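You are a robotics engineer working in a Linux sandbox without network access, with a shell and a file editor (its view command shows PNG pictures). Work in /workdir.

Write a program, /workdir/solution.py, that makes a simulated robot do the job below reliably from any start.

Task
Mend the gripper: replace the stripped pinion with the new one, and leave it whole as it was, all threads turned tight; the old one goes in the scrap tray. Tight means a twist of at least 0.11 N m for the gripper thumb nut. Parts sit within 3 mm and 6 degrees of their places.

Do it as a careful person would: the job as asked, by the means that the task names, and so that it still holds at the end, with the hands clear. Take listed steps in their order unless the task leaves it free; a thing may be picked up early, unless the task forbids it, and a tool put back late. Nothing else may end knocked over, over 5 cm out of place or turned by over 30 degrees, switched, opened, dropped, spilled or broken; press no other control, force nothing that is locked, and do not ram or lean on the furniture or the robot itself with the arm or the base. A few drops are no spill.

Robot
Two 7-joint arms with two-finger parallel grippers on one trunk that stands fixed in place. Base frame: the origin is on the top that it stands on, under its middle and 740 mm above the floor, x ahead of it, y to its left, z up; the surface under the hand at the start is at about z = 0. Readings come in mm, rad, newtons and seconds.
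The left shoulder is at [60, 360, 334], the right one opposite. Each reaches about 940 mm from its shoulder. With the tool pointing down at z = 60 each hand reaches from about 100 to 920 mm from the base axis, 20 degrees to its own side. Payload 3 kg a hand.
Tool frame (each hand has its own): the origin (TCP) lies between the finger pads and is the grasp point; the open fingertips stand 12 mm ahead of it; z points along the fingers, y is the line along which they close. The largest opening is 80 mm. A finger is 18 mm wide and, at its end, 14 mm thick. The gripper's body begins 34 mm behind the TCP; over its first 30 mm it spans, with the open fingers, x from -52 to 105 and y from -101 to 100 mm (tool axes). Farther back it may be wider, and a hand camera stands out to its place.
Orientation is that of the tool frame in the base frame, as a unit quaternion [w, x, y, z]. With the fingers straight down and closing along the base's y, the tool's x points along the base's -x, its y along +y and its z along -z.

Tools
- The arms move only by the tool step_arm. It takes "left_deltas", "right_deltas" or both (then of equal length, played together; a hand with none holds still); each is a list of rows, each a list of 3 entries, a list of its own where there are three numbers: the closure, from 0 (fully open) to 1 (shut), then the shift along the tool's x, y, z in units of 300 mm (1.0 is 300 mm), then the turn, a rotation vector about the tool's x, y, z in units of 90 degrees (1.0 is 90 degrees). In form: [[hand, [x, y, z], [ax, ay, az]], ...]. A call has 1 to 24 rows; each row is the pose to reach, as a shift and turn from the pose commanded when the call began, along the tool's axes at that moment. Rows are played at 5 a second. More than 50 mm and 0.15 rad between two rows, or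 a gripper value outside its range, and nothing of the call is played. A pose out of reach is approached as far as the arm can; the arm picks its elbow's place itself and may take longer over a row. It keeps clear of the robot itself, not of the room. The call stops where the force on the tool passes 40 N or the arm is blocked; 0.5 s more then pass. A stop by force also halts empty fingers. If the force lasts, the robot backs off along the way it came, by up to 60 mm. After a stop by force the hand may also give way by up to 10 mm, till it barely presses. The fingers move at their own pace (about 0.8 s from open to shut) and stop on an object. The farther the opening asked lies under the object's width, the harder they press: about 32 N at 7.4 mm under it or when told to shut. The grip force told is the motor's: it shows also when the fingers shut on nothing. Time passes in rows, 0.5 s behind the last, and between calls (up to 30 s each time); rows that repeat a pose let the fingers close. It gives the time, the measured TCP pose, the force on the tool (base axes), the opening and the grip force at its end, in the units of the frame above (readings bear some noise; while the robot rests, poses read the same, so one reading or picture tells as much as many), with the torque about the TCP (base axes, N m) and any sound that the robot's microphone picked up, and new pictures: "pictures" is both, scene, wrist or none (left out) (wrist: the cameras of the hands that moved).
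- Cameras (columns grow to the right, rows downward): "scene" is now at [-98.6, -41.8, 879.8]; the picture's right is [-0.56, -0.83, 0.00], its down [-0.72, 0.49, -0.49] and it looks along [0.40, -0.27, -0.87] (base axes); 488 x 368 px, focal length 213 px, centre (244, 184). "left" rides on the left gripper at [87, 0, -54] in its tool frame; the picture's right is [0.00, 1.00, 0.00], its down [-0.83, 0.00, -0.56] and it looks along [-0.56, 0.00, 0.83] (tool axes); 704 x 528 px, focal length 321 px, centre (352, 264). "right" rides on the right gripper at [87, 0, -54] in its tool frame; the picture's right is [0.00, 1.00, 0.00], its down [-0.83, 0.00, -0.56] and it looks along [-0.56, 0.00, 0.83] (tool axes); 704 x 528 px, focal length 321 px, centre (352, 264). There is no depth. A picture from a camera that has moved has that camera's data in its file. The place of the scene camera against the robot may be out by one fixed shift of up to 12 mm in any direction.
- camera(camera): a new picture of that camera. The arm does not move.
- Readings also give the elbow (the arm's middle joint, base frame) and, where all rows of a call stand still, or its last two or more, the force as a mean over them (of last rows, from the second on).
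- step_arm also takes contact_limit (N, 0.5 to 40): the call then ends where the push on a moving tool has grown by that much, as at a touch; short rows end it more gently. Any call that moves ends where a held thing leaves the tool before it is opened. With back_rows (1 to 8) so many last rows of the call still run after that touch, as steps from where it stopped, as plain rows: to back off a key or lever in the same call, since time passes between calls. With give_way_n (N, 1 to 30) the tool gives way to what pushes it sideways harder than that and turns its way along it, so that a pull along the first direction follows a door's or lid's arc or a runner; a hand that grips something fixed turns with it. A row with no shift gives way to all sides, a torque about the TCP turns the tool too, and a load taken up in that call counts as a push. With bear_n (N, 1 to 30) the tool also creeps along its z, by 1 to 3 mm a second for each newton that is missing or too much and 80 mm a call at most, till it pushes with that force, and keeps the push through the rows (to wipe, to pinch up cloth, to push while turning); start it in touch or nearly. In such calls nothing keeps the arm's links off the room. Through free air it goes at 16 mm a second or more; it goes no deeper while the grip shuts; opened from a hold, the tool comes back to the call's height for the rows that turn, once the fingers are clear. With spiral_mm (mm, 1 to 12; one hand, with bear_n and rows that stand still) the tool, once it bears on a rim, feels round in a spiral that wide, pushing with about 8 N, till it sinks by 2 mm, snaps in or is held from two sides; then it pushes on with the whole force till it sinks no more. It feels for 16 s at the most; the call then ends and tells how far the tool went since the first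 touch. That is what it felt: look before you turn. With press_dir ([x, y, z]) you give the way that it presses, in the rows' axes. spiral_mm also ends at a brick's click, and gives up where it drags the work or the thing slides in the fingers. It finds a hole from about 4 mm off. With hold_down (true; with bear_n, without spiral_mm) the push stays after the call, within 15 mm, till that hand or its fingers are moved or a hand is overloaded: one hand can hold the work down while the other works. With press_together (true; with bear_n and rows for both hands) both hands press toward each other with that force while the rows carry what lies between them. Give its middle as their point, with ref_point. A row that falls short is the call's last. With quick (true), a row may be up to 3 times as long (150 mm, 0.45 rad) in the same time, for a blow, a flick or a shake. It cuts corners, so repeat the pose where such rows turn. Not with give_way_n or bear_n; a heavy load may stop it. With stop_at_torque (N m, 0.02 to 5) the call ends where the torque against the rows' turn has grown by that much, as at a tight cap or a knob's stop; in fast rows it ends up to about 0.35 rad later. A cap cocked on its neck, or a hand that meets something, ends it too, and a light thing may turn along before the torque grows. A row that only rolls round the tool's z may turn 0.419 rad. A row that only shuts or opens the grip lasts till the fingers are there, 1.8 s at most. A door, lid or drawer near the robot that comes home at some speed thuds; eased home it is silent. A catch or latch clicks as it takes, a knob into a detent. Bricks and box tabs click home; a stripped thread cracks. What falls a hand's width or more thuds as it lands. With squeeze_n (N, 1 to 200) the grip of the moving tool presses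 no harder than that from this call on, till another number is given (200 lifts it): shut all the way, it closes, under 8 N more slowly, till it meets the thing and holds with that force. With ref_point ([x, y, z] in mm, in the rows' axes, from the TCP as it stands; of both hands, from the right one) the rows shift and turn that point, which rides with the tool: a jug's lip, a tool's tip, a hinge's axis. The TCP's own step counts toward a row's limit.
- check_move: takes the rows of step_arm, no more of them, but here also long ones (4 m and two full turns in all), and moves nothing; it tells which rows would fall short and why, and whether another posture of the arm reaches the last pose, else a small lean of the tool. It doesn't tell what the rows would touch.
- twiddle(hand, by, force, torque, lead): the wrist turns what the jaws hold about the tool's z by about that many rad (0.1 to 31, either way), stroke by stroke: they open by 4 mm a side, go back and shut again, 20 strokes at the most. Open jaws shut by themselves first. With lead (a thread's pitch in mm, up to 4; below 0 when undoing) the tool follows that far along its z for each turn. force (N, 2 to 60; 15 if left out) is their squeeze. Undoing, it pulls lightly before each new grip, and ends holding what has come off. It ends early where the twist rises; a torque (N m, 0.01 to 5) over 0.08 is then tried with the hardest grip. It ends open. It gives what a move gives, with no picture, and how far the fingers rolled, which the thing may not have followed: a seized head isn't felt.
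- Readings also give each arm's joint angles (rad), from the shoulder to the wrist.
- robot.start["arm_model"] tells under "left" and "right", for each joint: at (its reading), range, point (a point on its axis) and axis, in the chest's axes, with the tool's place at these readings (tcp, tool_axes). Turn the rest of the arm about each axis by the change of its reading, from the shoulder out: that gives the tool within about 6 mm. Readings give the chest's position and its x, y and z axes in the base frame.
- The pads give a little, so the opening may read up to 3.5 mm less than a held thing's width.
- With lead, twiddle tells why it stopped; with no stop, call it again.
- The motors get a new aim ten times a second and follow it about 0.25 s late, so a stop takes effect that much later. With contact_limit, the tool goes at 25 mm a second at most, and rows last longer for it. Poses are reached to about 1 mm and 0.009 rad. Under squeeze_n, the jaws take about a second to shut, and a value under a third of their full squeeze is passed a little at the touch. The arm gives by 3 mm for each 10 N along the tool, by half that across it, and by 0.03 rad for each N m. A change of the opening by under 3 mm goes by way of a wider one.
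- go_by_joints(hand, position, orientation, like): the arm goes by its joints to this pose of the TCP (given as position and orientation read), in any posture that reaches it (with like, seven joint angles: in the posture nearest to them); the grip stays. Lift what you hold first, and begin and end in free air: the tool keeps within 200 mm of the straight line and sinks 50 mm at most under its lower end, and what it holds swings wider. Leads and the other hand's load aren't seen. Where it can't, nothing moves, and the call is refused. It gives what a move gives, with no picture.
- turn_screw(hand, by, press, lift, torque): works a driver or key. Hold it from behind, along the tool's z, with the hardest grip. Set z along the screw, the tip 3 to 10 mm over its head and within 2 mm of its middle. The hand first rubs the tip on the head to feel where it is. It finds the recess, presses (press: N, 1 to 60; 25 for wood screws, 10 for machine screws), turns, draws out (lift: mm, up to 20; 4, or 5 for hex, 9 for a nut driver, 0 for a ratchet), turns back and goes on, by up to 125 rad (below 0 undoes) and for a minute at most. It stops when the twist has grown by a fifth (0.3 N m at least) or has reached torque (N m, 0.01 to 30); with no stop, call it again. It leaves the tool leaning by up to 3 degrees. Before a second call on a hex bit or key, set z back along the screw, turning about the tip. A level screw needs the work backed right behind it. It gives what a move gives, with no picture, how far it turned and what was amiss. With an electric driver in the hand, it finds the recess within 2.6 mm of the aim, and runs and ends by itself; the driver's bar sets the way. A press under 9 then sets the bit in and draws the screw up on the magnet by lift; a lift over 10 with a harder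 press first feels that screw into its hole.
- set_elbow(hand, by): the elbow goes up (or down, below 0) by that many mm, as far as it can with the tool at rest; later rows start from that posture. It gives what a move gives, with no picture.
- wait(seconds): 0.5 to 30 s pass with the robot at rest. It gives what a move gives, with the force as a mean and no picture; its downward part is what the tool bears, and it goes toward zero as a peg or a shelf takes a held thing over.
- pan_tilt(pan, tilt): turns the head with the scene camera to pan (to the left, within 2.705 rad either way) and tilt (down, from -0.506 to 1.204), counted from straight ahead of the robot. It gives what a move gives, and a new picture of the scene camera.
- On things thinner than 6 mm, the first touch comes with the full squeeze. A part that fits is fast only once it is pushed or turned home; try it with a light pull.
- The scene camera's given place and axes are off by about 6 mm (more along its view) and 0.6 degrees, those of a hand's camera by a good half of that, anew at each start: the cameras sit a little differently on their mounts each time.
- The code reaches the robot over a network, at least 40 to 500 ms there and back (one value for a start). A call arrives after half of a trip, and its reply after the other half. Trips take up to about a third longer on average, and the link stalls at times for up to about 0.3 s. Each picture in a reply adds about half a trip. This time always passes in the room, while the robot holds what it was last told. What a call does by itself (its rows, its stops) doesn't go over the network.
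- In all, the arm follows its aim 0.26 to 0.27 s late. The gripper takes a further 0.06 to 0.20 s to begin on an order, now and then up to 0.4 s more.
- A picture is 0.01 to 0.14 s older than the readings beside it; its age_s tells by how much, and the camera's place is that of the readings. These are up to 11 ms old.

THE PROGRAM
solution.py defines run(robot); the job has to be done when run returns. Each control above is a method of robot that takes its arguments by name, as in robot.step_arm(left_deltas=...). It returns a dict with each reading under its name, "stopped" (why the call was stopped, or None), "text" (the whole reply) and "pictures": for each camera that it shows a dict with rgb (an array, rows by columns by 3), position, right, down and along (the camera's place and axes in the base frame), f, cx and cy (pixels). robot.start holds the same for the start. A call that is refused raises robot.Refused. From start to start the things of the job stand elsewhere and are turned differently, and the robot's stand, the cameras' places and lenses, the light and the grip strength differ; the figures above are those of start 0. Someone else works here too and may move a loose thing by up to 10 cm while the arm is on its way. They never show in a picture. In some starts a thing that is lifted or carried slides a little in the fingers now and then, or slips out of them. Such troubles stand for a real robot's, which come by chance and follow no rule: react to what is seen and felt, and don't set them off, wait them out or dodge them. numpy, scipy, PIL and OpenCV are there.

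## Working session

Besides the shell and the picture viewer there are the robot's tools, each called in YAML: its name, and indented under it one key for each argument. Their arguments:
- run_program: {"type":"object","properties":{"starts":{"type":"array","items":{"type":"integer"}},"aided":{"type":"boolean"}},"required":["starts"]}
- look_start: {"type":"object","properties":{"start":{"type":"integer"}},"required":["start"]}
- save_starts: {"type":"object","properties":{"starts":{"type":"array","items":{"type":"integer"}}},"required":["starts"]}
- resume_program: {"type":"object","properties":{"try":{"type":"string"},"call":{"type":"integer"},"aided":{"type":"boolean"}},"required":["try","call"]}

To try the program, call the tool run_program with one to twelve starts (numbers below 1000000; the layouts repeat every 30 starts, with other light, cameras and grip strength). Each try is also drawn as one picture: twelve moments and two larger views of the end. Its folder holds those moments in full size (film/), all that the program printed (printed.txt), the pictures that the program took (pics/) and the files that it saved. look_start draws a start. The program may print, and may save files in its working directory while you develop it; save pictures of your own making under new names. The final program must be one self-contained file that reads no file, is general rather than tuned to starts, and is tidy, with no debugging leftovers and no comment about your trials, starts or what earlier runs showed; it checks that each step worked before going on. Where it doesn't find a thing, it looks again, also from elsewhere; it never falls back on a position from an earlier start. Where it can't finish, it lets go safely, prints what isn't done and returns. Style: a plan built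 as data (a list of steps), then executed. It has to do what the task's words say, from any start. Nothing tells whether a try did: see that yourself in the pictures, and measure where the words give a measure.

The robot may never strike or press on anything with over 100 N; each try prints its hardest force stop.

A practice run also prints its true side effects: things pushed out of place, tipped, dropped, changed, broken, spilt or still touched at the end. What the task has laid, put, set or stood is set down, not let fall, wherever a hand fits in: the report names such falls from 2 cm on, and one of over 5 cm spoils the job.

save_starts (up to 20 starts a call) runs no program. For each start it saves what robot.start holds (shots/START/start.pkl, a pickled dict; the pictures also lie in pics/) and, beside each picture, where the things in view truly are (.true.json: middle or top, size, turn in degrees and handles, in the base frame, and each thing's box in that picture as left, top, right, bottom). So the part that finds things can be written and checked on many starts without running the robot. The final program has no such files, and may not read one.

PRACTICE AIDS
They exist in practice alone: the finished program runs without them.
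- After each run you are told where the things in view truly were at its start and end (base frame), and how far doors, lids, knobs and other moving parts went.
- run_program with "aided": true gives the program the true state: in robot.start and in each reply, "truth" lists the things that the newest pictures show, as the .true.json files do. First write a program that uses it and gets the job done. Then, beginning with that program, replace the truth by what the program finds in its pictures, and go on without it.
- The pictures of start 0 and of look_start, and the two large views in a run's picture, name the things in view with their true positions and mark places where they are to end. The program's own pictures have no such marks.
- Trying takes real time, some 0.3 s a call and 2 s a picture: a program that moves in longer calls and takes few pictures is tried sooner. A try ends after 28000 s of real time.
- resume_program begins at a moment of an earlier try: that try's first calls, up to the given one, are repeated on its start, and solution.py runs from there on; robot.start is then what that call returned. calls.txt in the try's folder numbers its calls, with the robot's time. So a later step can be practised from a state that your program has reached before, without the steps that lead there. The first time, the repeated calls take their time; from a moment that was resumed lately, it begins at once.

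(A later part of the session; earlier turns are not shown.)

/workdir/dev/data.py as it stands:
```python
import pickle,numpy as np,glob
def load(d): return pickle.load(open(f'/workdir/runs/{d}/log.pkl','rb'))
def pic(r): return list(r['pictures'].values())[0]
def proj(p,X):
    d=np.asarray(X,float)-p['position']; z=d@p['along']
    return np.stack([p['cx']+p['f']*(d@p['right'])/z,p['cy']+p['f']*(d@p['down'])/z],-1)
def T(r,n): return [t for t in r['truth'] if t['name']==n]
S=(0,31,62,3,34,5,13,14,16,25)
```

```bash
cd /workdir/dev; cat dbg.py; cat sm.py; cat tools.py; cat t12.py; ls /workdir /workdir/runs | head -100; nproc
```

```text
# ======== development tracing
import pickle, traceback, functools
np.set_printoptions(precision=1, suppress=True, linewidth=220)
_out = None; _depth = 0; _now = dict(t=0, truth=[], q=0, n=0, calls=0); _looks = []; _job = None
def P(*a):
    global _out
    _out = _out or open('out.txt', 'w')
    print('%6.1f c%-4d' % (_now['t'], _now['calls']), ' ' * _depth, *a, file=_out, flush=True)
_NAMES = {'gripper housing': 'gripper housing', 'scrap tray': 'scrap tray', 'first thumb nut': 'gripper thumb nut', 'second thumb nut': 'gripper thumb nut',
          'bearing bridge': 'bearing bridge', 'stripped pinion': 'stripped pinion', 'new pinion': 'pinion'}
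def _ps(p): return '(%.1f %.1f %.1f y%.1f t%.0f)' % (*p[:3, 3], np.degrees(heading(p)), np.degrees(min(tilt(p), PI - tilt(p)) if p[2, 2] < -.5 else tilt(p)))
def _err(thing, pose=None):
    pose = thing.pose if pose is None else pose
    c = carry(pose, (0, 0, 33 if thing.shape is HOUSING else thing.shape.height / 2))
    ts = [t for t in _now['truth'] if t['name'] == _NAMES[thing.name]]
    if not ts: return 'notruth'
    t = min(ts, key=lambda t: norm(c - t['centre']))
    dy = np.degrees(wrap(heading(pose) - np.radians(t['yaw'] + (90 if thing.shape is BRIDGE else 0)), thing.shape.period)) if thing.shape.period else 0
    return 'err%s y%.0f T%d' % (c - t['centre'], dy, t['tilt'])
def _s(a):
    if isinstance(a, Thing): return a.name
    if isinstance(a, Hand): return a.side
    if isinstance(a, np.ndarray): return _ps(a) if a.shape == (4, 4) else str(a)
    if isinstance(a, (float, np.floating)): return '%.2f' % a
    if isinstance(a, (int, str, bool, np.bool_, type(None))): return str(a)
    if isinstance(a, tuple): return ','.join(map(_s, a))
    return '.'
def _trace(cls, name, before=True, after=None):
    f = getattr(cls, name)
    @functools.wraps(f)
    def g(self, *a, **k):
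        global _depth
        head = name + ' ' + ' '.join(map(_s, a))
        if before: P(head)
        _depth += 1
        try: r = f(self, *a, **k)
        finally: _depth -= 1
        if after: P(('' if before else head) + ' ->', _s(r), after(self, *a))
        return r
    setattr(cls, name, g)
_fit = fit
def fit(*a, **k):
    m = _fit(*a, **k); _now['q'] = m.quality; return m
_best = best
def best(ms):
    m = _best(ms); _now['q'] = m.quality; return m
_look = Hand.look
def _look2(self):
    v = _look(self); _now['truth'] = self.reply.get('truth', []); _now['n'] += 1
    p = self.reply['pictures'][self.side]
    _looks.append(dict(n=_now['n'], t=_now['t'], side=self.side, pose=self.pose, width=self.width, mount=self.mount, truth=_now['truth'], load=self.load and self.load.name, hold=self.hold,
                       housing=_job.housing.pose, parts={q.name: q.pose for q in _job.parts}, pic={**p, 'rgb': cv2.imencode('.jpg', p['rgb'], [cv2.IMWRITE_JPEG_QUALITY, 98, cv2.IMWRITE_JPEG_SAMPLING_FACTOR, cv2.IMWRITE_JPEG_SAMPLING_FACTOR_444])[1]}))
    with open('looks.pkl', 'ab') as f: pickle.dump(_looks[-1], f)
    return v
Hand.look = _look2
_q = lambda: 'q%.2f #%d' % (_now['q'], _now['n'])
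def _jaws(s):
    return 'jaws' + str([round(float((inv(s.housing.pose) @ np.r_[t['centre'], 1])[0]), 1) for t in _now['truth'] if 'jaw' in t['name']])
for _n in ('remove', 'scrap', 'install', 'run_down', 'tighten', 'inspect', 'withdraw', 'recover', 'find', 'fetch', 'put_down', 'put_in', 'take_out', 'pick_up', 'unscrew', 'note_state', 'restore', 'shift_jaw'):
    if hasattr(Job, _n): _trace(Job, _n)
_trace(Job, 'survey', after=lambda s: ' '.join(t.name[-6:] + _ps(t.pose) for t in (s.housing, s.tray, s.new)) + ' worker ' + s.worker.side)
_trace(Job, 'calibrate', after=lambda s: '%s %s %s %s %s' % (s.hand.side, _q(), s.hand.mount[:3, 3], np.degrees(rotvec(s.hand.mount)), _err(s.housing)))
_trace(Job, 'track', False, lambda s, t, v: '%s %s %s %s' % (_q(), _ps(t.pose), _err(t), _jaws(s) if t is s.housing else ''))
_trace(Job, 'examine', False, lambda s, t: '%s %s %s' % (_q(), _ps(t.pose), _err(t)))
_trace(Job, 'check_hold', False, lambda s, v: '%s hold%s %s' % (_q(), s.hand.hold[:3, 3], _err(s.hand.load, s.hand.pose @ s.hand.hold)))
_trace(Job, 'check_seat', False, lambda s, p, v: '%s %s' % (_q(), _err(p, s.housing.pose @ p.seat)))
_trace(Job, 'lift', False, lambda s, p, pose: 'w%.1f f%.0f hold%s tool%s' % (s.hand.width, s.hand.reply[s.hand.side + '_grip_force'], s.hand.hold[:3, 3], _ps(s.hand.aim)))
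_trace(Job, 'let_go', False, lambda s: '')
_trace(Job, 'jaw_places', False, lambda s: '')
_trace(Job, 'in_tray', False, lambda s, p: '')
_trace(View, 'share', False, lambda s, *a: '')
_trace(Strokes, 'is_free', False, lambda s: '')
_lf = Hand.lift_force
def _lf2(self):
    f = _lf(self); P('Fz', f, 'z', self.pose[2, 3]); return f
Hand.lift_force = _lf2
_sinit = Strokes.__init__
def _sinit2(self, hand, nut, top, low, high):
    _sinit(self, hand, nut, top, low, high); P('span %.1f..%.1f' % (low, high), 'top %.1f' % top, 'z', hand.pose[2, 3])
Strokes.__init__ = _sinit2
class _Robot:
    def __init__(self, robot): self.robot = robot; self.start = robot.start; self.Refused = robot.Refused
    def check_move(self, **k):
        _now['calls'] += 1
        r = self.robot.check_move(**k)
        if 'every row is in reach' not in r['text']: P('   x', r['text'][:130].replace('\n', ' '))
        return r
    def step_arm(self, **k):
        _now['calls'] += 1
        r = self.robot.step_arm(**k); _now['t'] = r['time_s']; side = 'left' if 'left_deltas' in k else 'right'
        o = {a: b for a, b in k.items() if 'deltas' not in a and a != 'pictures'}
        snd = [l for l in r['text'].split('\n') if 'sound' in l.lower() or 'heard' in l.lower()]
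        if r['stopped'] or snd or 'bear_n' in o or o.get('stop_at_torque', 0) > .15 or 'out of reach' in r['text']:
            w, x, y, z = r[side + '_orientation']
            P('   !', o, (r['stopped'] or '')[11:62], r[side + '_position'], 'yaw %.2f' % heading(frame(turn=Rotation.from_quat([x, y, z, w]).as_rotvec())), 'F', r[side + '_wrist_force'], 'w', r[side + '_grip_width'], *snd)
        return r
def _state(job):
    keep = lambda o, ks: {k: getattr(o, k) for k in ks}
    return dict(hands=[{**keep(h, ('mount', 'calibrated', 'hold', 'aim', 'opening')), 'load': h.load and h.load.name} for h in job.hands],
                hand=job.hand and job.hand.side, worker=job.worker and job.worker.side, housing=job.housing.pose, tray=job.tray.pose,
                parts=[keep(p, ('pose', 'seat', 'fitted', 'known', 'tool', 'socket')) for p in job.parts],
                job=keep(job, ('home', 'jaw_homes', 'bad_spots')))
def _restore(job, run, call):
    with open(f'/workdir/runs/{run}/states.pkl', 'rb') as f:
        bench = pickle.load(f)
        while True:
            c, title, st = pickle.load(f)
            if c == call: break
    job.bench = Bench.__new__(Bench); job.bench.__dict__.update(bench)
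    for h, d in zip(job.hands, st['hands']):
        h.__dict__.update(d); h.load = next((p for p in job.parts if p.name == d['load']), None)
    job.hand, job.worker = (next((h for h in job.hands if h.side == st[k]), None) for k in ('hand', 'worker'))
    job.housing.pose, job.tray.pose = st['housing'], st['tray']
    for p, d in zip(job.parts, st['parts']): p.__dict__.update(d)
    job.__dict__.update(st['job']); _now['calls'] = call
    return title
def attempt(robot, title, action, *arguments):
    if _job.bench is not None and title != 'free the hand':
        with open('states.pkl', 'ab') as f:
            if f.tell() == 0: pickle.dump(_job.bench.__dict__, f)
            pickle.dump((_now['calls'], title, _state(_job)), f)
        P('STEP', title)
    try:
        action(*arguments)
    except (Fault, robot.Refused) as fault:
        print(f'Could not {title}: {str(fault)[:100]}'); P('FAULT', title, fault); return False
    except Exception:
        P(traceback.format_exc()); raise
    return True
_jinit = Job.__init__
def _jinit2(self, robot):
    global _job
    _jinit(self, robot); _job = self
Job.__init__ = _jinit2
_RESUME = None
_make_plan = make_plan
def make_plan(job):
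    plan = _make_plan(job)
    if _RESUME:
        titles = [t for t, *_ in plan]; first = titles.index(_restore(job, *_RESUME[:2]))
        plan = plan[first:first + _RESUME[2]]
    return plan
_run = run
def run(robot):
    _run(_Robot(robot)); P('END', 'drift', _ps(inv(_job.home) @ _job.housing.pose) if _job.home is not None else '')
import sys,re,glob
for d in sorted(glob.glob('/workdir/runs/%s_start*'%sys.argv[1]),key=lambda d:int(d.split('start')[1])):
    L=open(d+'/out.txt').read().split('\n'); out=[]; last=None; step=''
    for l in L:
        if 'survey' not in l and 'worker' in l: out.append(l.split('worker ')[1][0].upper())
        if 'STEP' in l: step=''.join(w[0] for w in l.split('STEP ')[1].replace('the ','').split())
        m=re.search(r'track gripper housing . -> True q\S+ #\d+ \((\S+) (\S+) \S+ y(\S+)',l)
        if m:
            y=float(m[3])
            if last is not None and abs(y-last)>2.5: out.append('%+.0f'%((y-last+90)%180-90))
            last=y
        if 'span' in l: a,b=map(float,re.search(r'span (\S+)\.\.(\S+)',l).groups()); out.append('[%s %.1f]'%(step,b-a) if b-a<3.1 else '[%s]'%step)
        if 'jaw_places' in l: out.append('J'+re.sub(r'\s+',' ',l.split('->')[1].strip()))
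        if 'shift_jaw' in l: out.append('shift')
        if 'bear_n' in l: out.append('rub:'+step+'@%s'%re.search(r'\[\S+ \S+ (\S+)\]',l)[1])
        if 'FAULT' in l: out.append('F!')
        if 'END' in l: out.append(l.split()[0]+'s '+l.split('drift')[1])
    print(d.split('_')[1],' '.join(out))
import pickle,glob,json,time,numpy as np
np.set_printoptions(precision=2,suppress=True,linewidth=200)
for f in sorted(glob.glob('/workdir/dev/src/*.py')): exec(compile(open(f).read(),f,'exec'))
from data import load,pic,T,S
CAM=frame((87,0,-54)); CAM[:3,:3]=np.c_[[0,1,0],[-.8273,0,-.5618],[-.5618,0,.8273]]
def view_of(p,width=80,mount=np.eye(4)):
    c=np.eye(4); c[:3,:3]=np.c_[p['right'],p['down'],p['along']]; c[:3,3]=p['position']; tool=c@inv(CAM); w=width/2-2
    f=[carry(tool,s*np.array([1,k,1])) for k in (1,-1) for s in (prism(oblong(12.5,11,y=w+9.5),-9,15.5),prism(oblong(14,17,y=w+22),-40,-6,oblong(13,11,y=w+11)))]
    return View(p,mount,f)
def sheet(ims,cols,size=400,out='/tmp/m1.png',h=None):
    h=h or size
    W=np.zeros((h*((len(ims)+cols-1)//cols),size*cols,3),np.uint8)
    for k,im in enumerate(ims):
        s=min(size/im.shape[1],h/im.shape[0]); im=cv2.resize(im,None,fx=s,fy=s,interpolation=cv2.INTER_AREA if s<1 else cv2.INTER_CUBIC)[:h,:size]
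        W[k//cols*h:k//cols*h+im.shape[0],k%cols*size:k%cols*size+im.shape[1]]=im
    cv2.imwrite(out,W[...,::-1])
def dots(v,shape,pose,pad=25,k=4,reach=3):
    p,n,d,_=v.outline(shape,pose,reach); at=v.project(carry(pose,p)); e=at+n*(d-(at*n).sum(1))[:,None]
    al=v.project(carry(pose,shape.points)); lo=np.maximum(al.min(0)-pad,0).astype(int); hi=(al.max(0)+pad).astype(int)
    im=cv2.resize(np.uint8(255*(v.rgb[lo[1]:hi[1],lo[0]:hi[0]]/255.)**.6),None,fx=k,fy=k,interpolation=cv2.INTER_CUBIC)
    for a,b in zip(at,e):
        cv2.circle(im,tuple(np.int32((a-lo+.5)*k)),2,(0,255,255),-1); cv2.circle(im,tuple(np.int32((b-lo+.5)*k)),2,(255,0,255),-1)
    return im
def looks(run):
    L=[]
    with open(f'/workdir/runs/{run}/looks.pkl','rb') as f:
        while True:
            try: L.append(pickle.load(f))
            except EOFError: return L
def lview(l):
    p={**l['pic'],'rgb':cv2.imdecode(l['pic']['rgb'],1)}; y=l['width']/2
    class R: pass
    h=Hand.__new__(Hand); h.side=l['side']; h.pose=l['pose']; h.width=l['width']; h.mount=l['mount']; h.reply={'pictures':{l['side']:p}}; h.follow=lambda *a,**k:None; h.aim=None
    return Hand.look(h)
def jawx(l):
    tr=l['truth']; h=[t for t in tr if t['name']=='gripper housing']; j=[t for t in tr if 'jaw' in t['name']]
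    pin=[t for t in tr if 'pinion' in t['name'] and 'board' not in t['name'] and 44<t['centre'][2]<52]
    if len(j)<2: return None
    d=np.array(j[0]['centre'][:2])-j[1]['centre'][:2]; a=np.radians(j[0]['yaw'])
    return round(float(d@[np.cos(a),np.sin(a)])/2,1), j[0]['yaw'], [int(wrap(p['yaw']-j[0]['yaw'],30)) for p in pin]
from tools import *
ims=[]
for r in ('017_start14','017_start1','017_start5'):
    with open(f'/workdir/runs/{r}/states.pkl','rb') as f: b=pickle.load(f)
    L=looks(r); tr={t['name']:t for l in L for t in l['truth']}
    t=tr['gripper leaflet']; print(t)
    im=np.dstack([np.clip(b['heights']*1.5,0,255),np.clip(b['room']*2,0,120),np.zeros_like(b['room'])]).astype(np.uint8)
    im=cv2.resize(im,None,fx=4,fy=4,interpolation=cv2.INTER_NEAREST)
    px=lambda p:(int((p[1]+750)/5*4+2),int((p[0]-100)/5*4+2))
    for t in [t for t in tr.values() if 'centre' in t]:
        P=carry(flat(*t['centre'],np.radians(t['yaw'])),ring(oblong(t['size'][0]/2,t['size'][1]/2),0))
        cv2.polylines(im,[np.int32([px(p) for p in P])],True,(255,255,255),1)
    ims.append(im[::-1,::-1][:,250:950])
L=looks('017_start14'); ims.append(cv2.imdecode(L[10]['pic']['rgb'],1))
for r,n in (('017_start5',56),('017_start21',57)):
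    l=looks(r)[n-1]; v=lview(l); h=fit([v],HOUSING,l['housing'],ON_LEVEL).pose
    ims.append(dots(v,NUT,h@flat(0,40,55),pad=60,k=3))
sheet(ims,3,520,h=400)
/workdir:
dev
layouts.py
pics
runs
shots
solution.py
start0

/workdir/runs:
004_start22
005_start22
006_start22
007_start0
007_start13
007_start14
007_start16
007_start25
007_start3
007_start31
007_start34
007_start5
007_start62
008_start14
008_start16
008_start2
008_start5
009_start2
009_start32
010_start0
010_start13
010_start25
010_start4
011_start2
012_start12
012_start17
012_start18
012_start2
012_start20
012_start23
012_start24
012_start26
012_start4
012_start6
012_start8
013_start18
013_start23
013_start8
014_start0
014_start13
014_start16
014_start2
015_start16
016_start16
017_start1
017_start13
017_start14
017_start16
017_start21
017_start26
017_start28
017_start29
017_start3
017_start4
017_start5
017_start9
018_start28
019_start4
2
```

```bash
cd /workdir; ls runs/017_start26 runs/017_start26/film; cat runs/017_start26/out.txt | cut -c1-190 | sed -n 1,140p
```

```text
runs/017_start26:
calls.txt
film
film.png
looks.pkl
out.txt
pics
printed.txt
solution.py
states.pkl

runs/017_start26/film:
00_0s.png
01_52s.png
02_96s.png
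03_153s.png
04_238s.png
05_372s.png
06_567s.png
07_706s.png
08_876s.png
09_1078s.png
10_1327s.png
11_1569s.png
   0.0 c0     survey 
  16.6 c10     -> None ousing(170.1 -163.2 0.0 y120.0 t0) p tray(371.6 -455.5 0.0 y105.0 t0) pinion(337.0 -195.9 0.0 y15.0 t0) worker left
  16.6 c10    STEP note how the gripper stands
  16.6 c10    note_state 
  27.4 c13     calibrate 
  33.4 c16      track gripper housing . -> True q0.44 #5 (170.1 -172.0 0.0 y119.7 t0) err[ 0.1 -2.   0. ] y-0 T0 jaws[-11.2, 15.7]
  51.9 c28      -> None left q0.70 #9 [-0.5  0.5 -8.5] [-0.3  0.3  0.2] err[-0.1  0.2  0. ] y0 T0
  55.8 c31      track gripper housing . -> True q0.66 #10 (170.1 -169.8 0.0 y120.0 t0) err[0.1 0.2 0. ] y0 T0 jaws[-13.2, 13.7]
  55.8 c31     jaw_places  -> [-0. -0.] 
  55.8 c31    STEP take off the first thumb nut
  55.8 c31    remove first thumb nut
  55.8 c31     unscrew first thumb nut
  55.8 c32         x left hand would fall short: row 8 (row 8: the arm would meet the robot's body; short by 46.0 mm and 0.0 rad; no clear posture reac
  55.8 c33         x left hand would fall short: row 7 (row 7: the arm would meet the robot's body; short by 46.0 mm and 0.0 rad; no clear posture reac
  55.8 c34         x left hand would fall short: row 5 (row 5: the arm would meet the robot's body; short by 47.0 mm and 0.0 rad; no clear posture reac
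  55.8 c35         x left hand would fall short: row 5 (row 5: the arm would meet the robot's body; short by 35.0 mm and 0.0 rad; no clear posture reac
  55.8 c36         x left hand would fall short: row 10 (row 10: the arm would meet the robot's body; short by 45.0 mm and 0.0 rad; no clear posture re
  55.8 c37         x left hand would fall short: row 11 (row 11: the arm would meet the robot's body; short by 45.0 mm and 0.0 rad; no clear posture re
  64.0 c40      track gripper housing . -> True q0.70 #11 (170.0 -169.7 0.0 y120.1 t0) err[ 0.   0.3 -0. ] y0 T0 jaws[-13.3, 13.6]
  64.0 c40      check_seat first thumb nut . -> -6.32 q1.00 #11 err[-0.6  0.3  5.9] y0 T0
  64.0 c41         x left hand would fall short: row 16 (row 16: the arm would meet the robot's body; short by 40.0 mm and 0.0 rad; no clear posture re
  64.0 c42         x left hand would fall short: row 17 (row 17: the arm would meet the robot's body; short by 45.0 mm and 0.0 rad; no clear posture re
  64.0 c43         x left hand would fall short: row 19 (row 19: the arm would meet the robot's body; short by 45.0 mm and 0.0 rad; no clear posture re
  64.0 c44         x left hand would fall short: row 20 (row 20: the arm would meet the robot's body; short by 45.0 mm and 0.0 rad; no clear posture re
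  64.0 c45         x left hand would fall short: row 22 (row 22: the arm would meet the robot's body; short by 45.0 mm and 0.0 rad; no clear posture re
  64.0 c46         x left hand would fall short: row 23 (row 23: the arm would meet the robot's body; short by 44.0 mm and 0.0 rad; no clear posture re
  64.0 c47         x left hand would fall short: row 23, 24 (row 23: the arm would meet the robot's body; short by 0.0 mm and 0.942 rad; another postur
  64.0 c48         x left hand would fall short: row 12, 13 (row 12: the arm would meet the robot's body; short by 0.0 mm and 0.873 rad; another postur
  64.0 c49         x left hand would fall short: row 12, 13, 14 (row 12: the arm would meet the robot's body; short by 1.0 mm and 0.96 rad; no clear po
  64.0 c51         x left hand would fall short: row 10 (row 10: the arm would meet the robot's body; short by 34.0 mm and 0.0 rad; no clear posture re
  64.0 c53         x left hand would fall short: row 9 (row 9: the arm would meet the robot's body; short by 47.0 mm and 0.0 rad; no clear posture reac
  64.0 c55         x left hand would fall short: row 7 (row 7: the arm would meet the robot's body; short by 46.0 mm and 0.0 rad; no clear posture reac
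  64.0 c57         x left hand would fall short: row 6 (row 6: the arm would meet the robot's body; short by 46.0 mm and 0.0 rad; no clear posture reac
  64.0 c61         x left hand would fall short: row 4 (row 4: the arm would meet the robot's body; short by 46.0 mm and 0.0 rad; no clear posture reac
  64.0 c62         x left hand would fall short: row 3 (row 3: the arm would meet the robot's body; short by 45.0 mm and 0.0 rad; no clear posture reac
  85.9 c72      span -2.8..-1.0 top 71.0 z 72.7
  96.2 c78      track gripper housing . -> True q0.58 #12 (170.7 -171.2 0.0 y120.4 t0) err[-0.3 -0.2 -0. ] y0 T0 jaws[-12.9, 13.3]
 301.0 c195      Fz 0.08 z 78.7
 306.7 c198      Fz -0.2 z 82.0
 306.7 c198     is_free  -> True 
 309.8 c200     lift first thumb nut (135.9 -189.8 64.0 y-110.0 t0) -> None w23.6 f0 hold[ 0.  0. 18.] tool(136.0 -190.1 135.0 y-110.0 t0)
 309.8 c200    put_down 
 310.9 c201     check_hold . -> None q0.46 #13 hold[-0.1 -0.  17.8] err[ 0.3 -0.5 -0.3] y0 T0
 319.6 c205        ! {'contact_limit': 2.5} row 6 (left hand): the force on the tool changed by [189.7, -30.0, 17.9] yaw -1.97 F [-0.2, -0.1, 0.9] w 23.4
 322.6 c207     let_go  -> None 
 323.7 c208     track first thumb nut . -> True q0.99 #14 (189.5 -30.3 0.0 y-112.7 t0) err[-0.5 -0.3 -0. ] y0 T0 
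 323.7 c208   STEP take off the second thumb nut
 323.7 c208   remove second thumb nut
 323.7 c208    unscrew second thumb nut
 327.7 c211     track gripper housing . -> True q0.61 #15 (170.0 -169.2 0.0 y121.8 t0) err[ 0.  -0.2 -0. ] y-0 T0 jaws[-12.5, 13.0]
 327.7 c211     check_seat second thumb nut . -> -6.00 q0.99 #15 err[ 0.  -0.2  5.9] y0 T0
 343.9 c228     span -3.5..-0.3 top 71.0 z 72.2
 354.7 c234     track gripper housing . -> True q0.54 #16 (169.4 -168.8 0.0 y122.1 t0) err[-0.6  0.2 -0. ] y0 T0 jaws[-12.4, 12.7]
 486.1 c301      Fz 0.15 z 78.9
 492.3 c304      Fz -0.33 z 83.3
 492.3 c304     is_free  -> True 
 495.4 c306     lift second thumb nut (204.4 -148.8 65.3 y-107.5 t0) -> None w22.8 f26 hold[ 0.  0. 18.] tool(203.0 -148.5 135.0 y-107.7 t0)
 495.4 c306    put_down 
 496.5 c307     check_hold . -> None q0.51 #17 hold[ 0.   0.  18.1] err[-0.2 -0.6  0.3] y0 T0
 504.6 c311        ! {'contact_limit': 2.5} row 7 (left hand): the force on the tool changed by [280.9, -74.2, 18.0] yaw -1.96 F [-0.4, 0.7, -0.9] w 22.8
 507.6 c313     let_go  -> None 
 508.8 c314     track second thumb nut . -> True q0.96 #18 (280.9 -73.9 0.0 y-112.3 t0) err[-0.1  0.1 -0. ] y0 T0 
 508.8 c314   STEP take off the bearing bridge
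 508.8 c314   remove bearing bridge
 508.8 c314    take_out bearing bridge
 513.1 c317     track gripper housing . -> True q0.63 #19 (172.6 -173.0 0.0 y129.2 t0) err[-0.4 -0.  -0. ] y0 T0 jaws[-13.1, 12.7]
 533.3 c331     lift bearing bridge (172.6 -173.0 47.0 y-140.8 t0) -> None w27.0 f21 hold[26.9  0.  15.7] tool(152.4 -189.6 135.0 y-140.7 t0)
 533.3 c331    put_down 
 534.4 c332     check_hold . -> None q0.58 #20 hold[25.6  0.  16.9] err[-1.1 -0.6 -1. ] y1 T0
 543.3 c336        ! {'contact_limit': 2.5} row 6 (left hand): the force on the tool changed by [351.4, -124.2, 16.5] yaw -2.36 F [0.8, -0.1, 0.2] w 27.0
 546.6 c338     let_go  -> None 
 547.7 c339     track bearing bridge . -> True q0.81 #21 (370.8 -105.4 0.0 y-135.4 t0) err[-0.2 -0.4 -0.2] y-0 T0 
 547.7 c339   STEP put the stripped pinion in the scrap tray
 547.7 c339   scrap stripped pinion
 547.7 c339    take_out stripped pinion
 552.5 c342     track gripper housing . -> True q0.73 #22 (172.6 -173.2 0.0 y129.1 t0) err[-0.4 -0.2 -0. ] y0 T0 jaws[-13.0, 12.8]
 571.4 c355     lift stripped pinion (172.6 -173.2 36.0 y129.1 t0) -> None w14.8 f23 hold[-0.5  0.  26.2] tool(173.4 -173.2 135.0 y-80.9 t0)
 571.4 c356       x left hand would fall short: row 5, 6, 7, 8, 9, 10, 11, 12 (row 5: the arm would meet the other arm; short by 15.0 mm and 0.017 rad
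 571.4 c357       x left hand would fall short: row 5, 6, 7, 8, 9, 10, 11, 12, 13, 14, 15, 16, 17, 18, 19 (row 5: the arm would meet the other arm; sh
 571.4 c358       x left hand would fall short: row 5, 6, 7, 8, 9, 10, 11, 12, 13, 14, 15, 16, 17 (row 5: the arm would meet the other arm; short by 2
 571.4 c359       x left hand would fall short: row 4, 5, 6, 7, 8, 9, 10, 11, 12, 13, 14, 15, 16 (row 4: the arm would meet the other arm; short by 9.
 571.4 c360       x left hand would fall short: row 5, 6, 7, 8, 9, 10, 11, 12, 13, 14, 15, 16, 17, 18, 19 (row 5: the arm would meet the other arm; sh
 571.4 c361       x left hand would fall short: row 3, 4, 5, 6, 7, 8, 9, 10, 11, 12, 13, 14 (row 3: the arm would meet the other arm; short by 12.0 mm
 571.4 c362       x left hand would fall short: row 5, 6, 7, 8, 9, 10, 11, 12, 13, 14, 15, 16, 17, 18, 19, 20, 21, 22, 23, 24 (row 5: the arm would me
 571.4 c363       x left hand would fall short: row 14, 15, 16, 17 (row 14: the arm is stretched; short by 14.0 mm and 0.035 rad; no clear posture rea
 571.4 c364       x left hand would fall short: row 14, 15, 16, 17, 18 (row 14: the arm is stretched; short by 12.0 mm and 0.052 rad; no clear posture
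 571.4 c365       x left hand would fall short: row 3, 4, 5, 6, 7, 8, 9, 10, 11, 12, 13, 14 (row 3: the arm would meet the other arm; short by 17.0 mm
 571.4 c365    put_down 
 576.8 c366     check_hold . -> None q0.57 #23 hold[-0.8 -0.  25.8] err[-0.3 -0.2 -0.4] y1 T0
 585.5 c370        ! {'contact_limit': 2.5} row 6 (left hand): the force on the tool changed by [234.7, 31.8, 26.2] yaw -1.31 F [-0.3, 0.0, -0.2] w 14.8
 588.5 c372     let_go  -> None 
 589.6 c373     track stripped pinion . -> True q0.56 #24 (234.8 30.6 0.0 y135.2 t0) err[-0.2 -0.4  0.1] y1 T0 
 611.9 c378    calibrate 
 616.4 c381     track gripper housing . -> True q0.85 #25 (174.2 -179.8 0.0 y129.2 t0) err[ 1.2 -6.8 -0. ] y0 T0 jaws[-6.8, 18.9]
 634.6 c393     -> None right q0.83 #29 [4.1 4.2 1.7] [-0.2 -0.1 -0.1] err[ 1.  -0.6 -0. ] y0 T0
 634.6 c393    pick_up stripped pinion
 641.1 c396     track stripped pinion . -> True q0.44 #30 (235.8 31.1 0.0 y133.9 t0) err[0.8 0.1 0.1] y-0 T0 
 655.0 c406     lift stripped pinion (235.8 31.1 0.0 y133.9 t0) -> None w14.8 f20 hold[-0.2  0.  25.9] tool(238.1 29.7 75.1 y-136.3 t0)
 661.0 c408       ! {} row 23 (right hand): the held thing left the tool;  [378.7, -409.7, 79.3] yaw 2.46 F [0.6, 0.9, 0.6] w 7.4
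 661.0 c408   FAULT put the stripped pinion in the scrap tray the stripped pinion slipped out of the fingers
 661.0 c408   recover 
 664.0 c410   STEP put the stripped pinion in the scrap tray
 664.0 c410   scrap stripped pinion
 671.5 c413     track scrap tray . -> True q0.66 #31 (375.2 -451.0 0.0 y110.1 t0) err[ 0.2 -0.   0. ] y1 T0 
 671.5 c413    in_tray stripped pinion -> False 
 671.5 c413    pick_up stripped pinion
 671.5 c413     find stripped pinion .
 675.2 c416      examine stripped pinion -> False q0.66 #32 (378.7 -409.7 0.0 y-0.0 t0) err[-22.3 -94.7   0.1] y-13 T0
 693.8 c428      examine stripped pinion -> True q0.57 #36 (401.7 -315.0 0.0 y13.0 t0) err[ 0.7 -0.   0. ] y0 T0
 702.6 c431     track stripped pinion . -> True q0.64 #37 (401.5 -314.8 0.0 y12.7 t0) err[0.5 0.2 0. ] y-0 T0 
 720.8 c445     lift stripped pinion (401.5 -314.8 0.0 y12.7 t0) -> None w15.1 f20 hold[-0.3  0.  26.3] tool(402.0 -316.0 76.1 y12.5 t0)
 724.9 c448    track scrap tray . -> False q0.31 #38 (375.2 -451.0 0.0 y110.1 t0) err[ 0.2 -0.   0. ] y1 T0 
 724.9 c448    find scrap tray
 732.5 c454     track scrap tray . -> True q0.70 #40 (375.0 -451.0 0.0 y110.2 t0) err[-0.  0. -0.] y1 T0 
 736.6 c457    track scrap tray . -> True q0.43 #41 (377.3 -450.4 0.0 y109.0 t0) err[ 2.3  0.6 -0. ] y0 T0 
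 741.9 c459       ! {'contact_limit': 2.5} row 6 (right hand): the force on the tool changed b [376.8, -449.8, 30.5] yaw -0.18 F [0.8, -0.1, 1.3] w 15.1
 744.9 c461    let_go  -> None 
 748.8 c464     track scrap tray . -> True q0.52 #42 (376.0 -450.8 0.0 y109.4 t0) err[ 1.   0.2 -0. ] y0 T0 
 748.8 c464    in_tray stripped pinion -> True 
 748.8 c464   STEP line up the jaws
 748.8 c464   restore 
 776.9 c472     track gripper housing . -> True q0.74 #43 (172.5 -173.5 0.0 y129.1 t0) err[-0.5 -0.5 -0. ] y0 T0 jaws[-12.8, 13.0]
 776.9 c472    jaw_places  -> [-0.6 -0.9] 
 776.9 c472   STEP put in the new pinion
 776.9 c472   install new pinion
 776.9 c472    fetch new pinion
 776.9 c472     pick_up new pinion
 776.9 c472      find new pinion .
 793.4 c481       examine new pinion -> True q0.87 #46 (342.3 -192.9 0.0 y10.2 t0) err[0.3 0.1 0. ] y0 T0
 797.9 c484      track new pinion . -> True q0.94 #47 (341.8 -193.4 0.0 y9.8 t0) err[-0.2 -0.4  0. ] y-0 T0 
 810.6 c493      lift new pinion (341.8 -193.4 0.0 y9.8 t0) -> None w15.0 f23 hold[-0.   0.  26.8] tool(344.8 -191.7 74.8 y-140.0 t0)
 810.6 c493    put_in new pinion
 815.5 c496     track gripper housing . -> True q0.64 #48 (172.6 -173.2 0.0 y129.2 t0) err[-0.4 -0.2 -0. ] y0 T0 jaws[-13.0, 12.8]
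 815.5 c496     check_hold . -> None q0.92 #48 hold[-0.1  0.  26.3] err[ 0.2 -0.6 -0.3] y-0 T0
 825.9 c503        ! {'contact_limit': 3} row 9 (left hand): the force on the tool changed by [171.8, -173.7, 70.4] yaw -1.46 F [-0.3, 0.3, 0.0] w 15.0
 831.6 c504        ! {'bear_n': 4}  [173.2, -173.2, 62.5] yaw -1.46 F [0.8, 0.9, 4.3] w 15.0
 834.9 c506     let_go  -> None 
 838.9 c509    track gripper housing . -> True q0.81 #49 (172.4 -172.3 0.0 y129.3 t0) err[-0.6 -0.3 -0. ] y0 T0 jaws[-12.4, 12.0]
 838.9 c509    share . (172.4 -172.3 36.0 y126.4 t0) -> 0.80 
 838.9 c509   STEP put on the bearing bridge
```

View /workdir/start0/pics/000_scene.png

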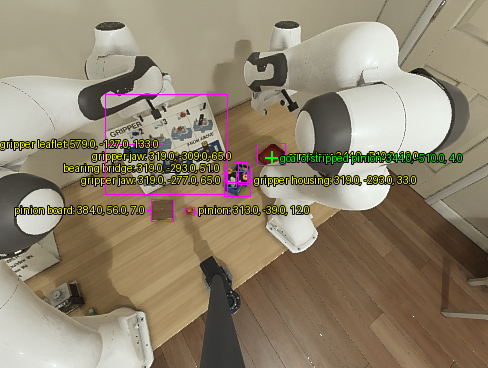

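```bash
cd /workdir; grep -h -B3 -A3 "left the tool" runs/01[2-7]*/out.txt | cut -c1-200; cat layouts.py | head -40; python3 layouts.py 2>&1 | head -40
```

```text
 634.6 c393    pick_up stripped pinion
 641.1 c396     track stripped pinion . -> True q0.44 #30 (235.8 31.1 0.0 y133.9 t0) err[0.8 0.1 0.1] y-0 T0 
 655.0 c406     lift stripped pinion (235.8 31.1 0.0 y133.9 t0) -> None w14.8 f20 hold[-0.2  0.  25.9] tool(238.1 29.7 75.1 y-136.3 t0)
 661.0 c408       ! {} row 23 (right hand): the held thing left the tool;  [378.7, -409.7, 79.3] yaw 2.46 F [0.6, 0.9, 0.6] w 7.4
 661.0 c408   FAULT put the stripped pinion in the scrap tray the stripped pinion slipped out of the fingers
 661.0 c408   recover 
 664.0 c410   STEP put the stripped pinion in the scrap tray
--
 381.6 c272     lift bearing bridge (315.8 45.0 47.0 y-135.8 t0) -> None w27.1 f32 hold[27.3  0.  16. ] tool(333.5 64.9 135.0 y44.4 t0)
 381.6 c272    put_down 
 382.4 c273     check_hold . -> None q0.73 #22 hold[26.3 -0.  16.3] err[-0.3 -0.4 -0.5] y0 T0
 385.2 c275        ! {} row 10 (right hand): the held thing left the tool;  [183.5, 122.0, 133.9] yaw 1.76 F [-0.7, -0.3, 0.2] w 19.1
 385.2 c275   FAULT take off the bearing bridge the bearing bridge slipped out of the fingers
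 385.2 c275   recover 
 387.0 c277   STEP take off the bearing bridge
import json,pickle
for s in range(30):
    t=json.load(open(f'shots/{s}/pics/000_scene.true.json'))['things']
    d=pickle.load(open(f'shots/{s}/start.pkl','rb'))
    o=[]
    for x in t:
        if x['name'] in('gripper housing','pinion','scrap tray','pinion board','gripper leaflet'):
            o.append("%s(%d,%d,%d|%d)"%(x['name'].split()[-1][:4],*x['centre'],x['yaw']))
    print(s,' '.join(o),'L',[int(v) for v in d['left_position']],'R',[int(v) for v in d['right_position']], len(t))
0 hous(319,-293,33|-58) pini(313,-39,12|91) leaf(579,-127,133|-93) tray(344,-510,12|-80) boar(384,56,7|-117) L [581, -103, 312] R [377, -510, 288] 12
1 hous(302,-53,33|-117) pini(140,-175,12|50) leaf(493,-269,133|-90) tray(262,-230,12|-164) boar(290,132,7|-110) L [565, 46, 296] R [467, -336, 275] 11
2 hous(309,-117,33|-106) pini(324,54,12|74) leaf(553,-140,133|-92) boar(344,151,7|-100) L [558, 44, 275] R [364, -408, 336] 11
3 hous(317,46,33|-77) pini(313,392,12|135) leaf(591,64,133|-83) tray(389,-225,12|-95) boar(370,282,7|-94) L [534, 204, 312] R [585, -251, 266] 9
4 hous(209,-229,33|-95) pini(258,-16,12|122) leaf(527,-102,133|-88) tray(286,-404,12|-62) boar(321,88,7|-82) L [635, -64, 253] R [412, -458, 338] 9
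5 hous(281,36,33|-87) pini(451,9,12|89) leaf(599,38,133|-92) boar(407,287,7|-103) L [511, 266, 348] R [603, -222, 348] 8
6 hous(248,20,33|-105) pini(374,96,12|-120) leaf(605,-72,133|-82) boar(363,233,7|-75) tray(331,-148,12|80) L [552, 190, 275] R [486, -217, 340] 9
7 hous(337,62,33|-112) pini(147,83,12|-45) leaf(555,12,133|-89) boar(301,231,7|-115) L [562, 280, 333] R [644, -231, 298] 8
8 hous(333,-118,33|-81) pini(278,67,20|168) leaf(540,-232,133|-91) tray(255,-387,12|-68) boar(313,97,7|-100) L [569, 3, 308] R [476, -468, 335] 10
9 hous(285,74,33|-132) pini(471,136,12|-60) leaf(616,54,133|-87) boar(400,300,7|-97) tray(326,-187,12|-99) L [622, 299, 299] R [626, -235, 296] 9
10 hous(329,56,33|-73) pini(197,106,12|-105) leaf(547,37,133|-86) boar(296,337,7|-79) L [529, 284, 316] R [622, -164, 338] 8
11 hous(322,-161,33|-144) tray(323,-404,12|-61) leaf(550,-230,133|-90) boar(306,85,7|-74) L [540, -34, 359] R [485, -500, 280] 8
12 hous(305,-65,33|-104) pini(105,-154,12|-27) leaf(503,-140,133|-92) tray(265,-397,12|-103) boar(302,141,7|-108) L [557, 45, 279] R [412, -395, 342] 11
13 hous(123,126,33|-146) pini(414,248,12|130) leaf(591,205,133|-95) tray(362,102,12|-78) boar(362,426,7|-59) L [445, 495, 357] R [521, 34, 323] 9
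14 hous(405,-162,33|-96) pini(405,135,20|-91) leaf(576,-206,133|-90) tray(387,-382,12|-114) boar(371,130,7|-96) L [520, -12, 275] R [439, -435, 315] 12
15 hous(309,-292,33|-127) pini(417,-92,12|-154) leaf(573,-166,133|-93) tray(400,-499,12|-110) boar(353,36,7|-89) L [566, -114, 338] R [450, -498, 320] 10
16 hous(350,34,33|-74) pini(404,271,17|130) boar(348,290,7|-90) leaf(612,-17,133|-88) tray(292,-209,12|-83) L [498, 247, 259] R [475, -194, 351] 11
17 hous(211,-191,33|-95) leaf(521,-269,133|-86) tray(294,-393,12|-112) L [565, -11, 351] R [418, -520, 361] 7
18 hous(319,-122,33|-80) pini(301,60,12|66) leaf(607,-173,133|-88) tray(384,-459,12|-52) boar(404,69,7|-117) L [606, -24, 327] R [471, -471, 338] 9
19 hous(228,35,33|-92) pini(380,92,12|136) leaf(556,144,133|-95) tray(251,-155,12|-102) boar(293,325,7|-118) L [607, 318, 292] R [524, -206, 293] 11
20 hous(291,-113,33|-102) pini(287,6,12|34) leaf(580,-28,133|-94) tray(323,-388,12|-103) boar(363,126,7|-121) L [553, -87, 324] R [454, -469, 361] 11
21 hous(301,62,33|-88) pini(321,357,20|167) leaf(600,80,133|-90) tray(331,-122,12|-91) boar(369,382,7|-101) L [577, 383, 336] R [552, -189, 257] 11
22 hous(368,-104,33|-66) pini(334,92,17|146) leaf(600,-69,133|-95) tray(346,-342,12|-65) boar(341,148,7|-80) L [514, -15, 334] R [418, -371, 296] 12
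23 hous(308,-100,33|-56) pini(231,115,12|73) leaf(545,-212,133|-84) tray(286,-276,12|-1) boar(311,134,7|-97) L [604, 67, 334] R [508, -434, 336] 9
24 hous(285,3,33|-56) pini(414,9,12|-74) leaf(597,56,133|-96) tray(403,-235,12|-89) boar(365,311,7|-82) L [569, 200, 341] R [595, -315, 340] 9
25 hous(141,-125,33|-98) pini(311,81,12|-117) leaf(598,-182,133|-90) tray(341,-283,12|-82) boar(356,235,7|-123) L [482, -48, 265] R [436, -537, 349] 11
26 hous(170,-170,33|-60) pini(342,-193,12|100) tray(375,-451,12|-71) leaf(604,-185,133|-99) boar(353,35,7|-96) L [525, -9, 340] R [453, -496, 302] 11
27 hous(360,-152,33|-124) pini(330,140,20|-109) leaf(595,-76,133|-88) tray(344,-410,12|-76) boar(345,110,7|-87) L [557, -45, 349] R [307, -414, 345] 12
28 hous(316,-118,33|-89) pini(323,143,17|-67) leaf(579,-216,133|-75) tray(320,-403,12|-82) boar(370,107,7|-113) L [612, 3, 298] R [414, -507, 361] 9
29 hous(177,-110,33|-87) pini(168,152,12|56) leaf(501,-96,133|-93) tray(310,-110,12|65) boar(276,178,7|-112) L [546, -8, 291] R [389, -539, 323] 11
```

```bash
cd /workdir; grep -A40 "left the tool" runs/017_start3/out.txt | cut -c1-220 | head -70; cat dev/x3.py; cat dev/x2.py
```

```text
 385.2 c275        ! {} row 10 (right hand): the held thing left the tool;  [183.5, 122.0, 133.9] yaw 1.76 F [-0.7, -0.3, 0.2] w 19.1
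 385.2 c275   FAULT take off the bearing bridge the bearing bridge slipped out of the fingers
 385.2 c275   recover 
 387.0 c277   STEP take off the bearing bridge
 387.0 c277   remove bearing bridge
 387.0 c277    find bearing bridge
 390.1 c281         x right hand would fall short: row 4, 5, 6, 7, 8, 9, 10, 11, 12 (row 4: the arm would meet the other arm; short by 7.0 mm and 0.0 ra
 390.1 c282         x right hand would fall short: row 5, 6, 7, 8, 9, 10, 11, 12 (row 5: the arm would meet the other arm; short by 32.0 mm and 0.035 ra
 390.1 c283         x right hand would fall short: row 4, 5, 6, 7, 8, 9, 10, 11, 12 (row 4: the arm would meet the other arm; short by 16.0 mm and 0.017
 390.1 c284         x right hand would fall short: row 4, 5, 6, 7, 8, 9, 10, 11, 12 (row 4: the arm would meet the other arm; short by 7.0 mm and 0.0 ra
 390.1 c285         x right hand would fall short: row 5, 6, 7, 8, 9, 10, 11, 12 (row 5: the arm would meet the other arm; short by 32.0 mm and 0.035 ra
 390.1 c286         x right hand would fall short: row 4, 5, 6, 7, 8, 9, 10, 11, 12 (row 4: the arm would meet the other arm; short by 16.0 mm and 0.017
 390.1 c287         x right hand would fall short: row 4, 5, 6, 7, 8, 9, 10, 11, 12 (row 4: the arm would meet the other arm; short by 7.0 mm and 0.0 ra
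 390.1 c288         x right hand would fall short: row 5, 6, 7, 8, 9, 10, 11, 12 (row 5: the arm would meet the other arm; short by 32.0 mm and 0.035 ra
 390.1 c289         x right hand would fall short: row 4, 5, 6, 7, 8, 9, 10, 11, 12 (row 4: the arm would meet the other arm; short by 16.0 mm and 0.017
 390.1 c290         x right hand would fall short: row 4, 5, 6, 7, 8, 9, 10, 11, 12 (row 4: the arm would meet the other arm; short by 7.0 mm and 0.0 ra
 390.1 c291         x right hand would fall short: row 5, 6, 7, 8, 9, 10, 11, 12 (row 5: the arm would meet the other arm; short by 32.0 mm and 0.035 ra
 390.1 c292         x right hand would fall short: row 4, 5, 6, 7, 8, 9, 10, 11, 12 (row 4: the arm would meet the other arm; short by 16.0 mm and 0.017
 390.1 c293         x right hand would fall short: row 4, 5, 6, 7, 8, 9, 10, 11, 12 (row 4: the arm would meet the other arm; short by 7.0 mm and 0.0 ra
 390.1 c294         x right hand would fall short: row 5, 6, 7, 8, 9, 10, 11, 12 (row 5: the arm would meet the other arm; short by 32.0 mm and 0.035 ra
 390.1 c295         x right hand would fall short: row 4, 5, 6, 7, 8, 9, 10, 11, 12 (row 4: the arm would meet the other arm; short by 16.0 mm and 0.017
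 390.1 c295   FAULT take off the bearing bridge there is no way to look there
 390.1 c295   recover 
 392.5 c296   STEP take off the bearing bridge
 392.5 c296   remove bearing bridge
 392.5 c296    find bearing bridge
 392.5 c297        x right hand would fall short: row 4, 5, 6, 7, 8, 9, 10, 11, 12 (row 4: the arm would meet the other arm; short by 7.0 mm and 0.0 ra
 392.5 c298        x right hand would fall short: row 5, 6, 7, 8, 9, 10, 11, 12 (row 5: the arm would meet the other arm; short by 32.0 mm and 0.035 ra
 392.5 c299        x right hand would fall short: row 4, 5, 6, 7, 8, 9, 10, 11, 12 (row 4: the arm would meet the other arm; short by 16.0 mm and 0.017
 392.5 c300        x right hand would fall short: row 4, 5, 6, 7, 8, 9, 10, 11, 12 (row 4: the arm would meet the other arm; short by 7.0 mm and 0.0 ra
 392.5 c301        x right hand would fall short: row 5, 6, 7, 8, 9, 10, 11, 12 (row 5: the arm would meet the other arm; short by 32.0 mm and 0.035 ra
 392.5 c302        x right hand would fall short: row 4, 5, 6, 7, 8, 9, 10, 11, 12 (row 4: the arm would meet the other arm; short by 16.0 mm and 0.017
 392.5 c303        x right hand would fall short: row 4, 5, 6, 7, 8, 9, 10, 11, 12 (row 4: the arm would meet the other arm; short by 7.0 mm and 0.0 ra
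 392.5 c304        x right hand would fall short: row 5, 6, 7, 8, 9, 10, 11, 12 (row 5: the arm would meet the other arm; short by 32.0 mm and 0.035 ra
 392.5 c305        x right hand would fall short: row 4, 5, 6, 7, 8, 9, 10, 11, 12 (row 4: the arm would meet the other arm; short by 16.0 mm and 0.017
 392.5 c306        x right hand would fall short: row 4, 5, 6, 7, 8, 9, 10, 11, 12 (row 4: the arm would meet the other arm; short by 7.0 mm and 0.0 ra
 392.5 c307        x right hand would fall short: row 5, 6, 7, 8, 9, 10, 11, 12 (row 5: the arm would meet the other arm; short by 32.0 mm and 0.035 ra
 392.5 c308        x right hand would fall short: row 4, 5, 6, 7, 8, 9, 10, 11, 12 (row 4: the arm would meet the other arm; short by 16.0 mm and 0.017
 392.5 c309        x right hand would fall short: row 4, 5, 6, 7, 8, 9, 10, 11, 12 (row 4: the arm would meet the other arm; short by 7.0 mm and 0.0 ra
 392.5 c310        x right hand would fall short: row 5, 6, 7, 8, 9, 10, 11, 12 (row 5: the arm would meet the other arm; short by 32.0 mm and 0.035 ra
 392.5 c311        x right hand would fall short: row 4, 5, 6, 7, 8, 9, 10, 11, 12 (row 4: the arm would meet the other arm; short by 16.0 mm and 0.017

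def run(robot):
    np.set_printoptions(precision=2, suppress=True, linewidth=220)
    job = Job(robot)
    if job.hands[1].pose[2, 3] < 100:
        hand = job.hands[1]; nut = job.nuts[0]; hand.opening = nut.opening
        s = Strokes(hand, nut, 71, 0.8, 4.0)
        def st():
            r = hand.reply; return 'F%s d%s' % (np.array(r['right_wrist_force']), hand.pose[:3, 3] - s.at(0)[:3, 3])
        print('joints', hand.reply['right_joint angles'], [j['range'] for j in robot.start['arm_model']['right']['joints']] if 'arm_model' in robot.start and 'joints' in robot.start['arm_model']['right'] else '')
        for rep in range(2):
            hand.go(s.at(2.2)); hand.close_on(nut)
            try:
                for d in range(1, 9):
                    hand.go(s.at(2.2, -d)); print(d, st())
            except Fault as f: print(f)
            hand.go(s.at(2.2)); hand.go(opening=31)
        for k in range(3):
            for a, b in ((2.4, 0.85), (0.85, 3.95), (3.95, 2.4)):
                hand.follow(s.roll(a, b - a, 0.4)); print(b, hand.reply['right_joint angles'], hand.reply['right_elbow'], st())
        try: hand.go(s.at(1.62)); hand.go(s.at(1.62, 62), pace=15)
        except Fault as f: print(hand.reply['text'][:400])
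        print(hand.reply['right_joint angles'])
    else:
        left, right = job.hands
        H = flat(209, -229, 0, np.radians(85))
        for bearing, dist, z in ((-1.75, 580, 430), (-1.75, 780, 430), (-1.4, 700, 430), (-1.0, 700, 430), (-1.57, 450, 430), (-2.1, 700, 430), (-2.4, 700, 430)):
            goal = pointing(right.point(dist, bearing, z), bearing)
            if not right.reaches(right.line(right.aim, goal)): print('no', bearing, dist); continue
            right.go(goal)
            p = carry(H, (0, 40, 73)); e = left.easy_yaw(p)
            ok = ''.join('.+'[left.reaches(left.line(left.aim, pointing(p + (0, 0, 62), e + k * .4)) + [pointing(p, e + k * .4)])] for k in range(-6, 7))
            print(bearing, dist, ok, right.reply['right_joint angles'], right.reply['right_elbow'])

def run(robot):
    np.set_printoptions(precision=1, suppress=True, linewidth=220)
    job = Job(robot); hand = job.hands[1]; hand.opening = 31
    x, y = hand.aim[:2, 3]
    print('at', hand.aim[:3, 3])
    hand.go(pointing((x, y, 105), hand.yaw(hand.aim)), pace=10)
    for yaw in (2.70, 2.45, 2.95):
        for opening in ((26, 31, 36, 42, 50) if yaw == 2.7 else (31, 42)):
            top = pointing((x, y, 105), yaw)
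            hand.go(top, opening); hand.settle(top)
            hit = hand.go(raised(hand.aim, -42), pace=3, contact_limit=2)
            print('yaw', yaw, 'opening', opening, 'w', hand.width, hit, hand.pose[:3, 3], hand.reply['right_wrist_force'], hand.reply['right_ft_torque'])
            hand.go(pointing((x, y, 105), yaw), pace=10)
```

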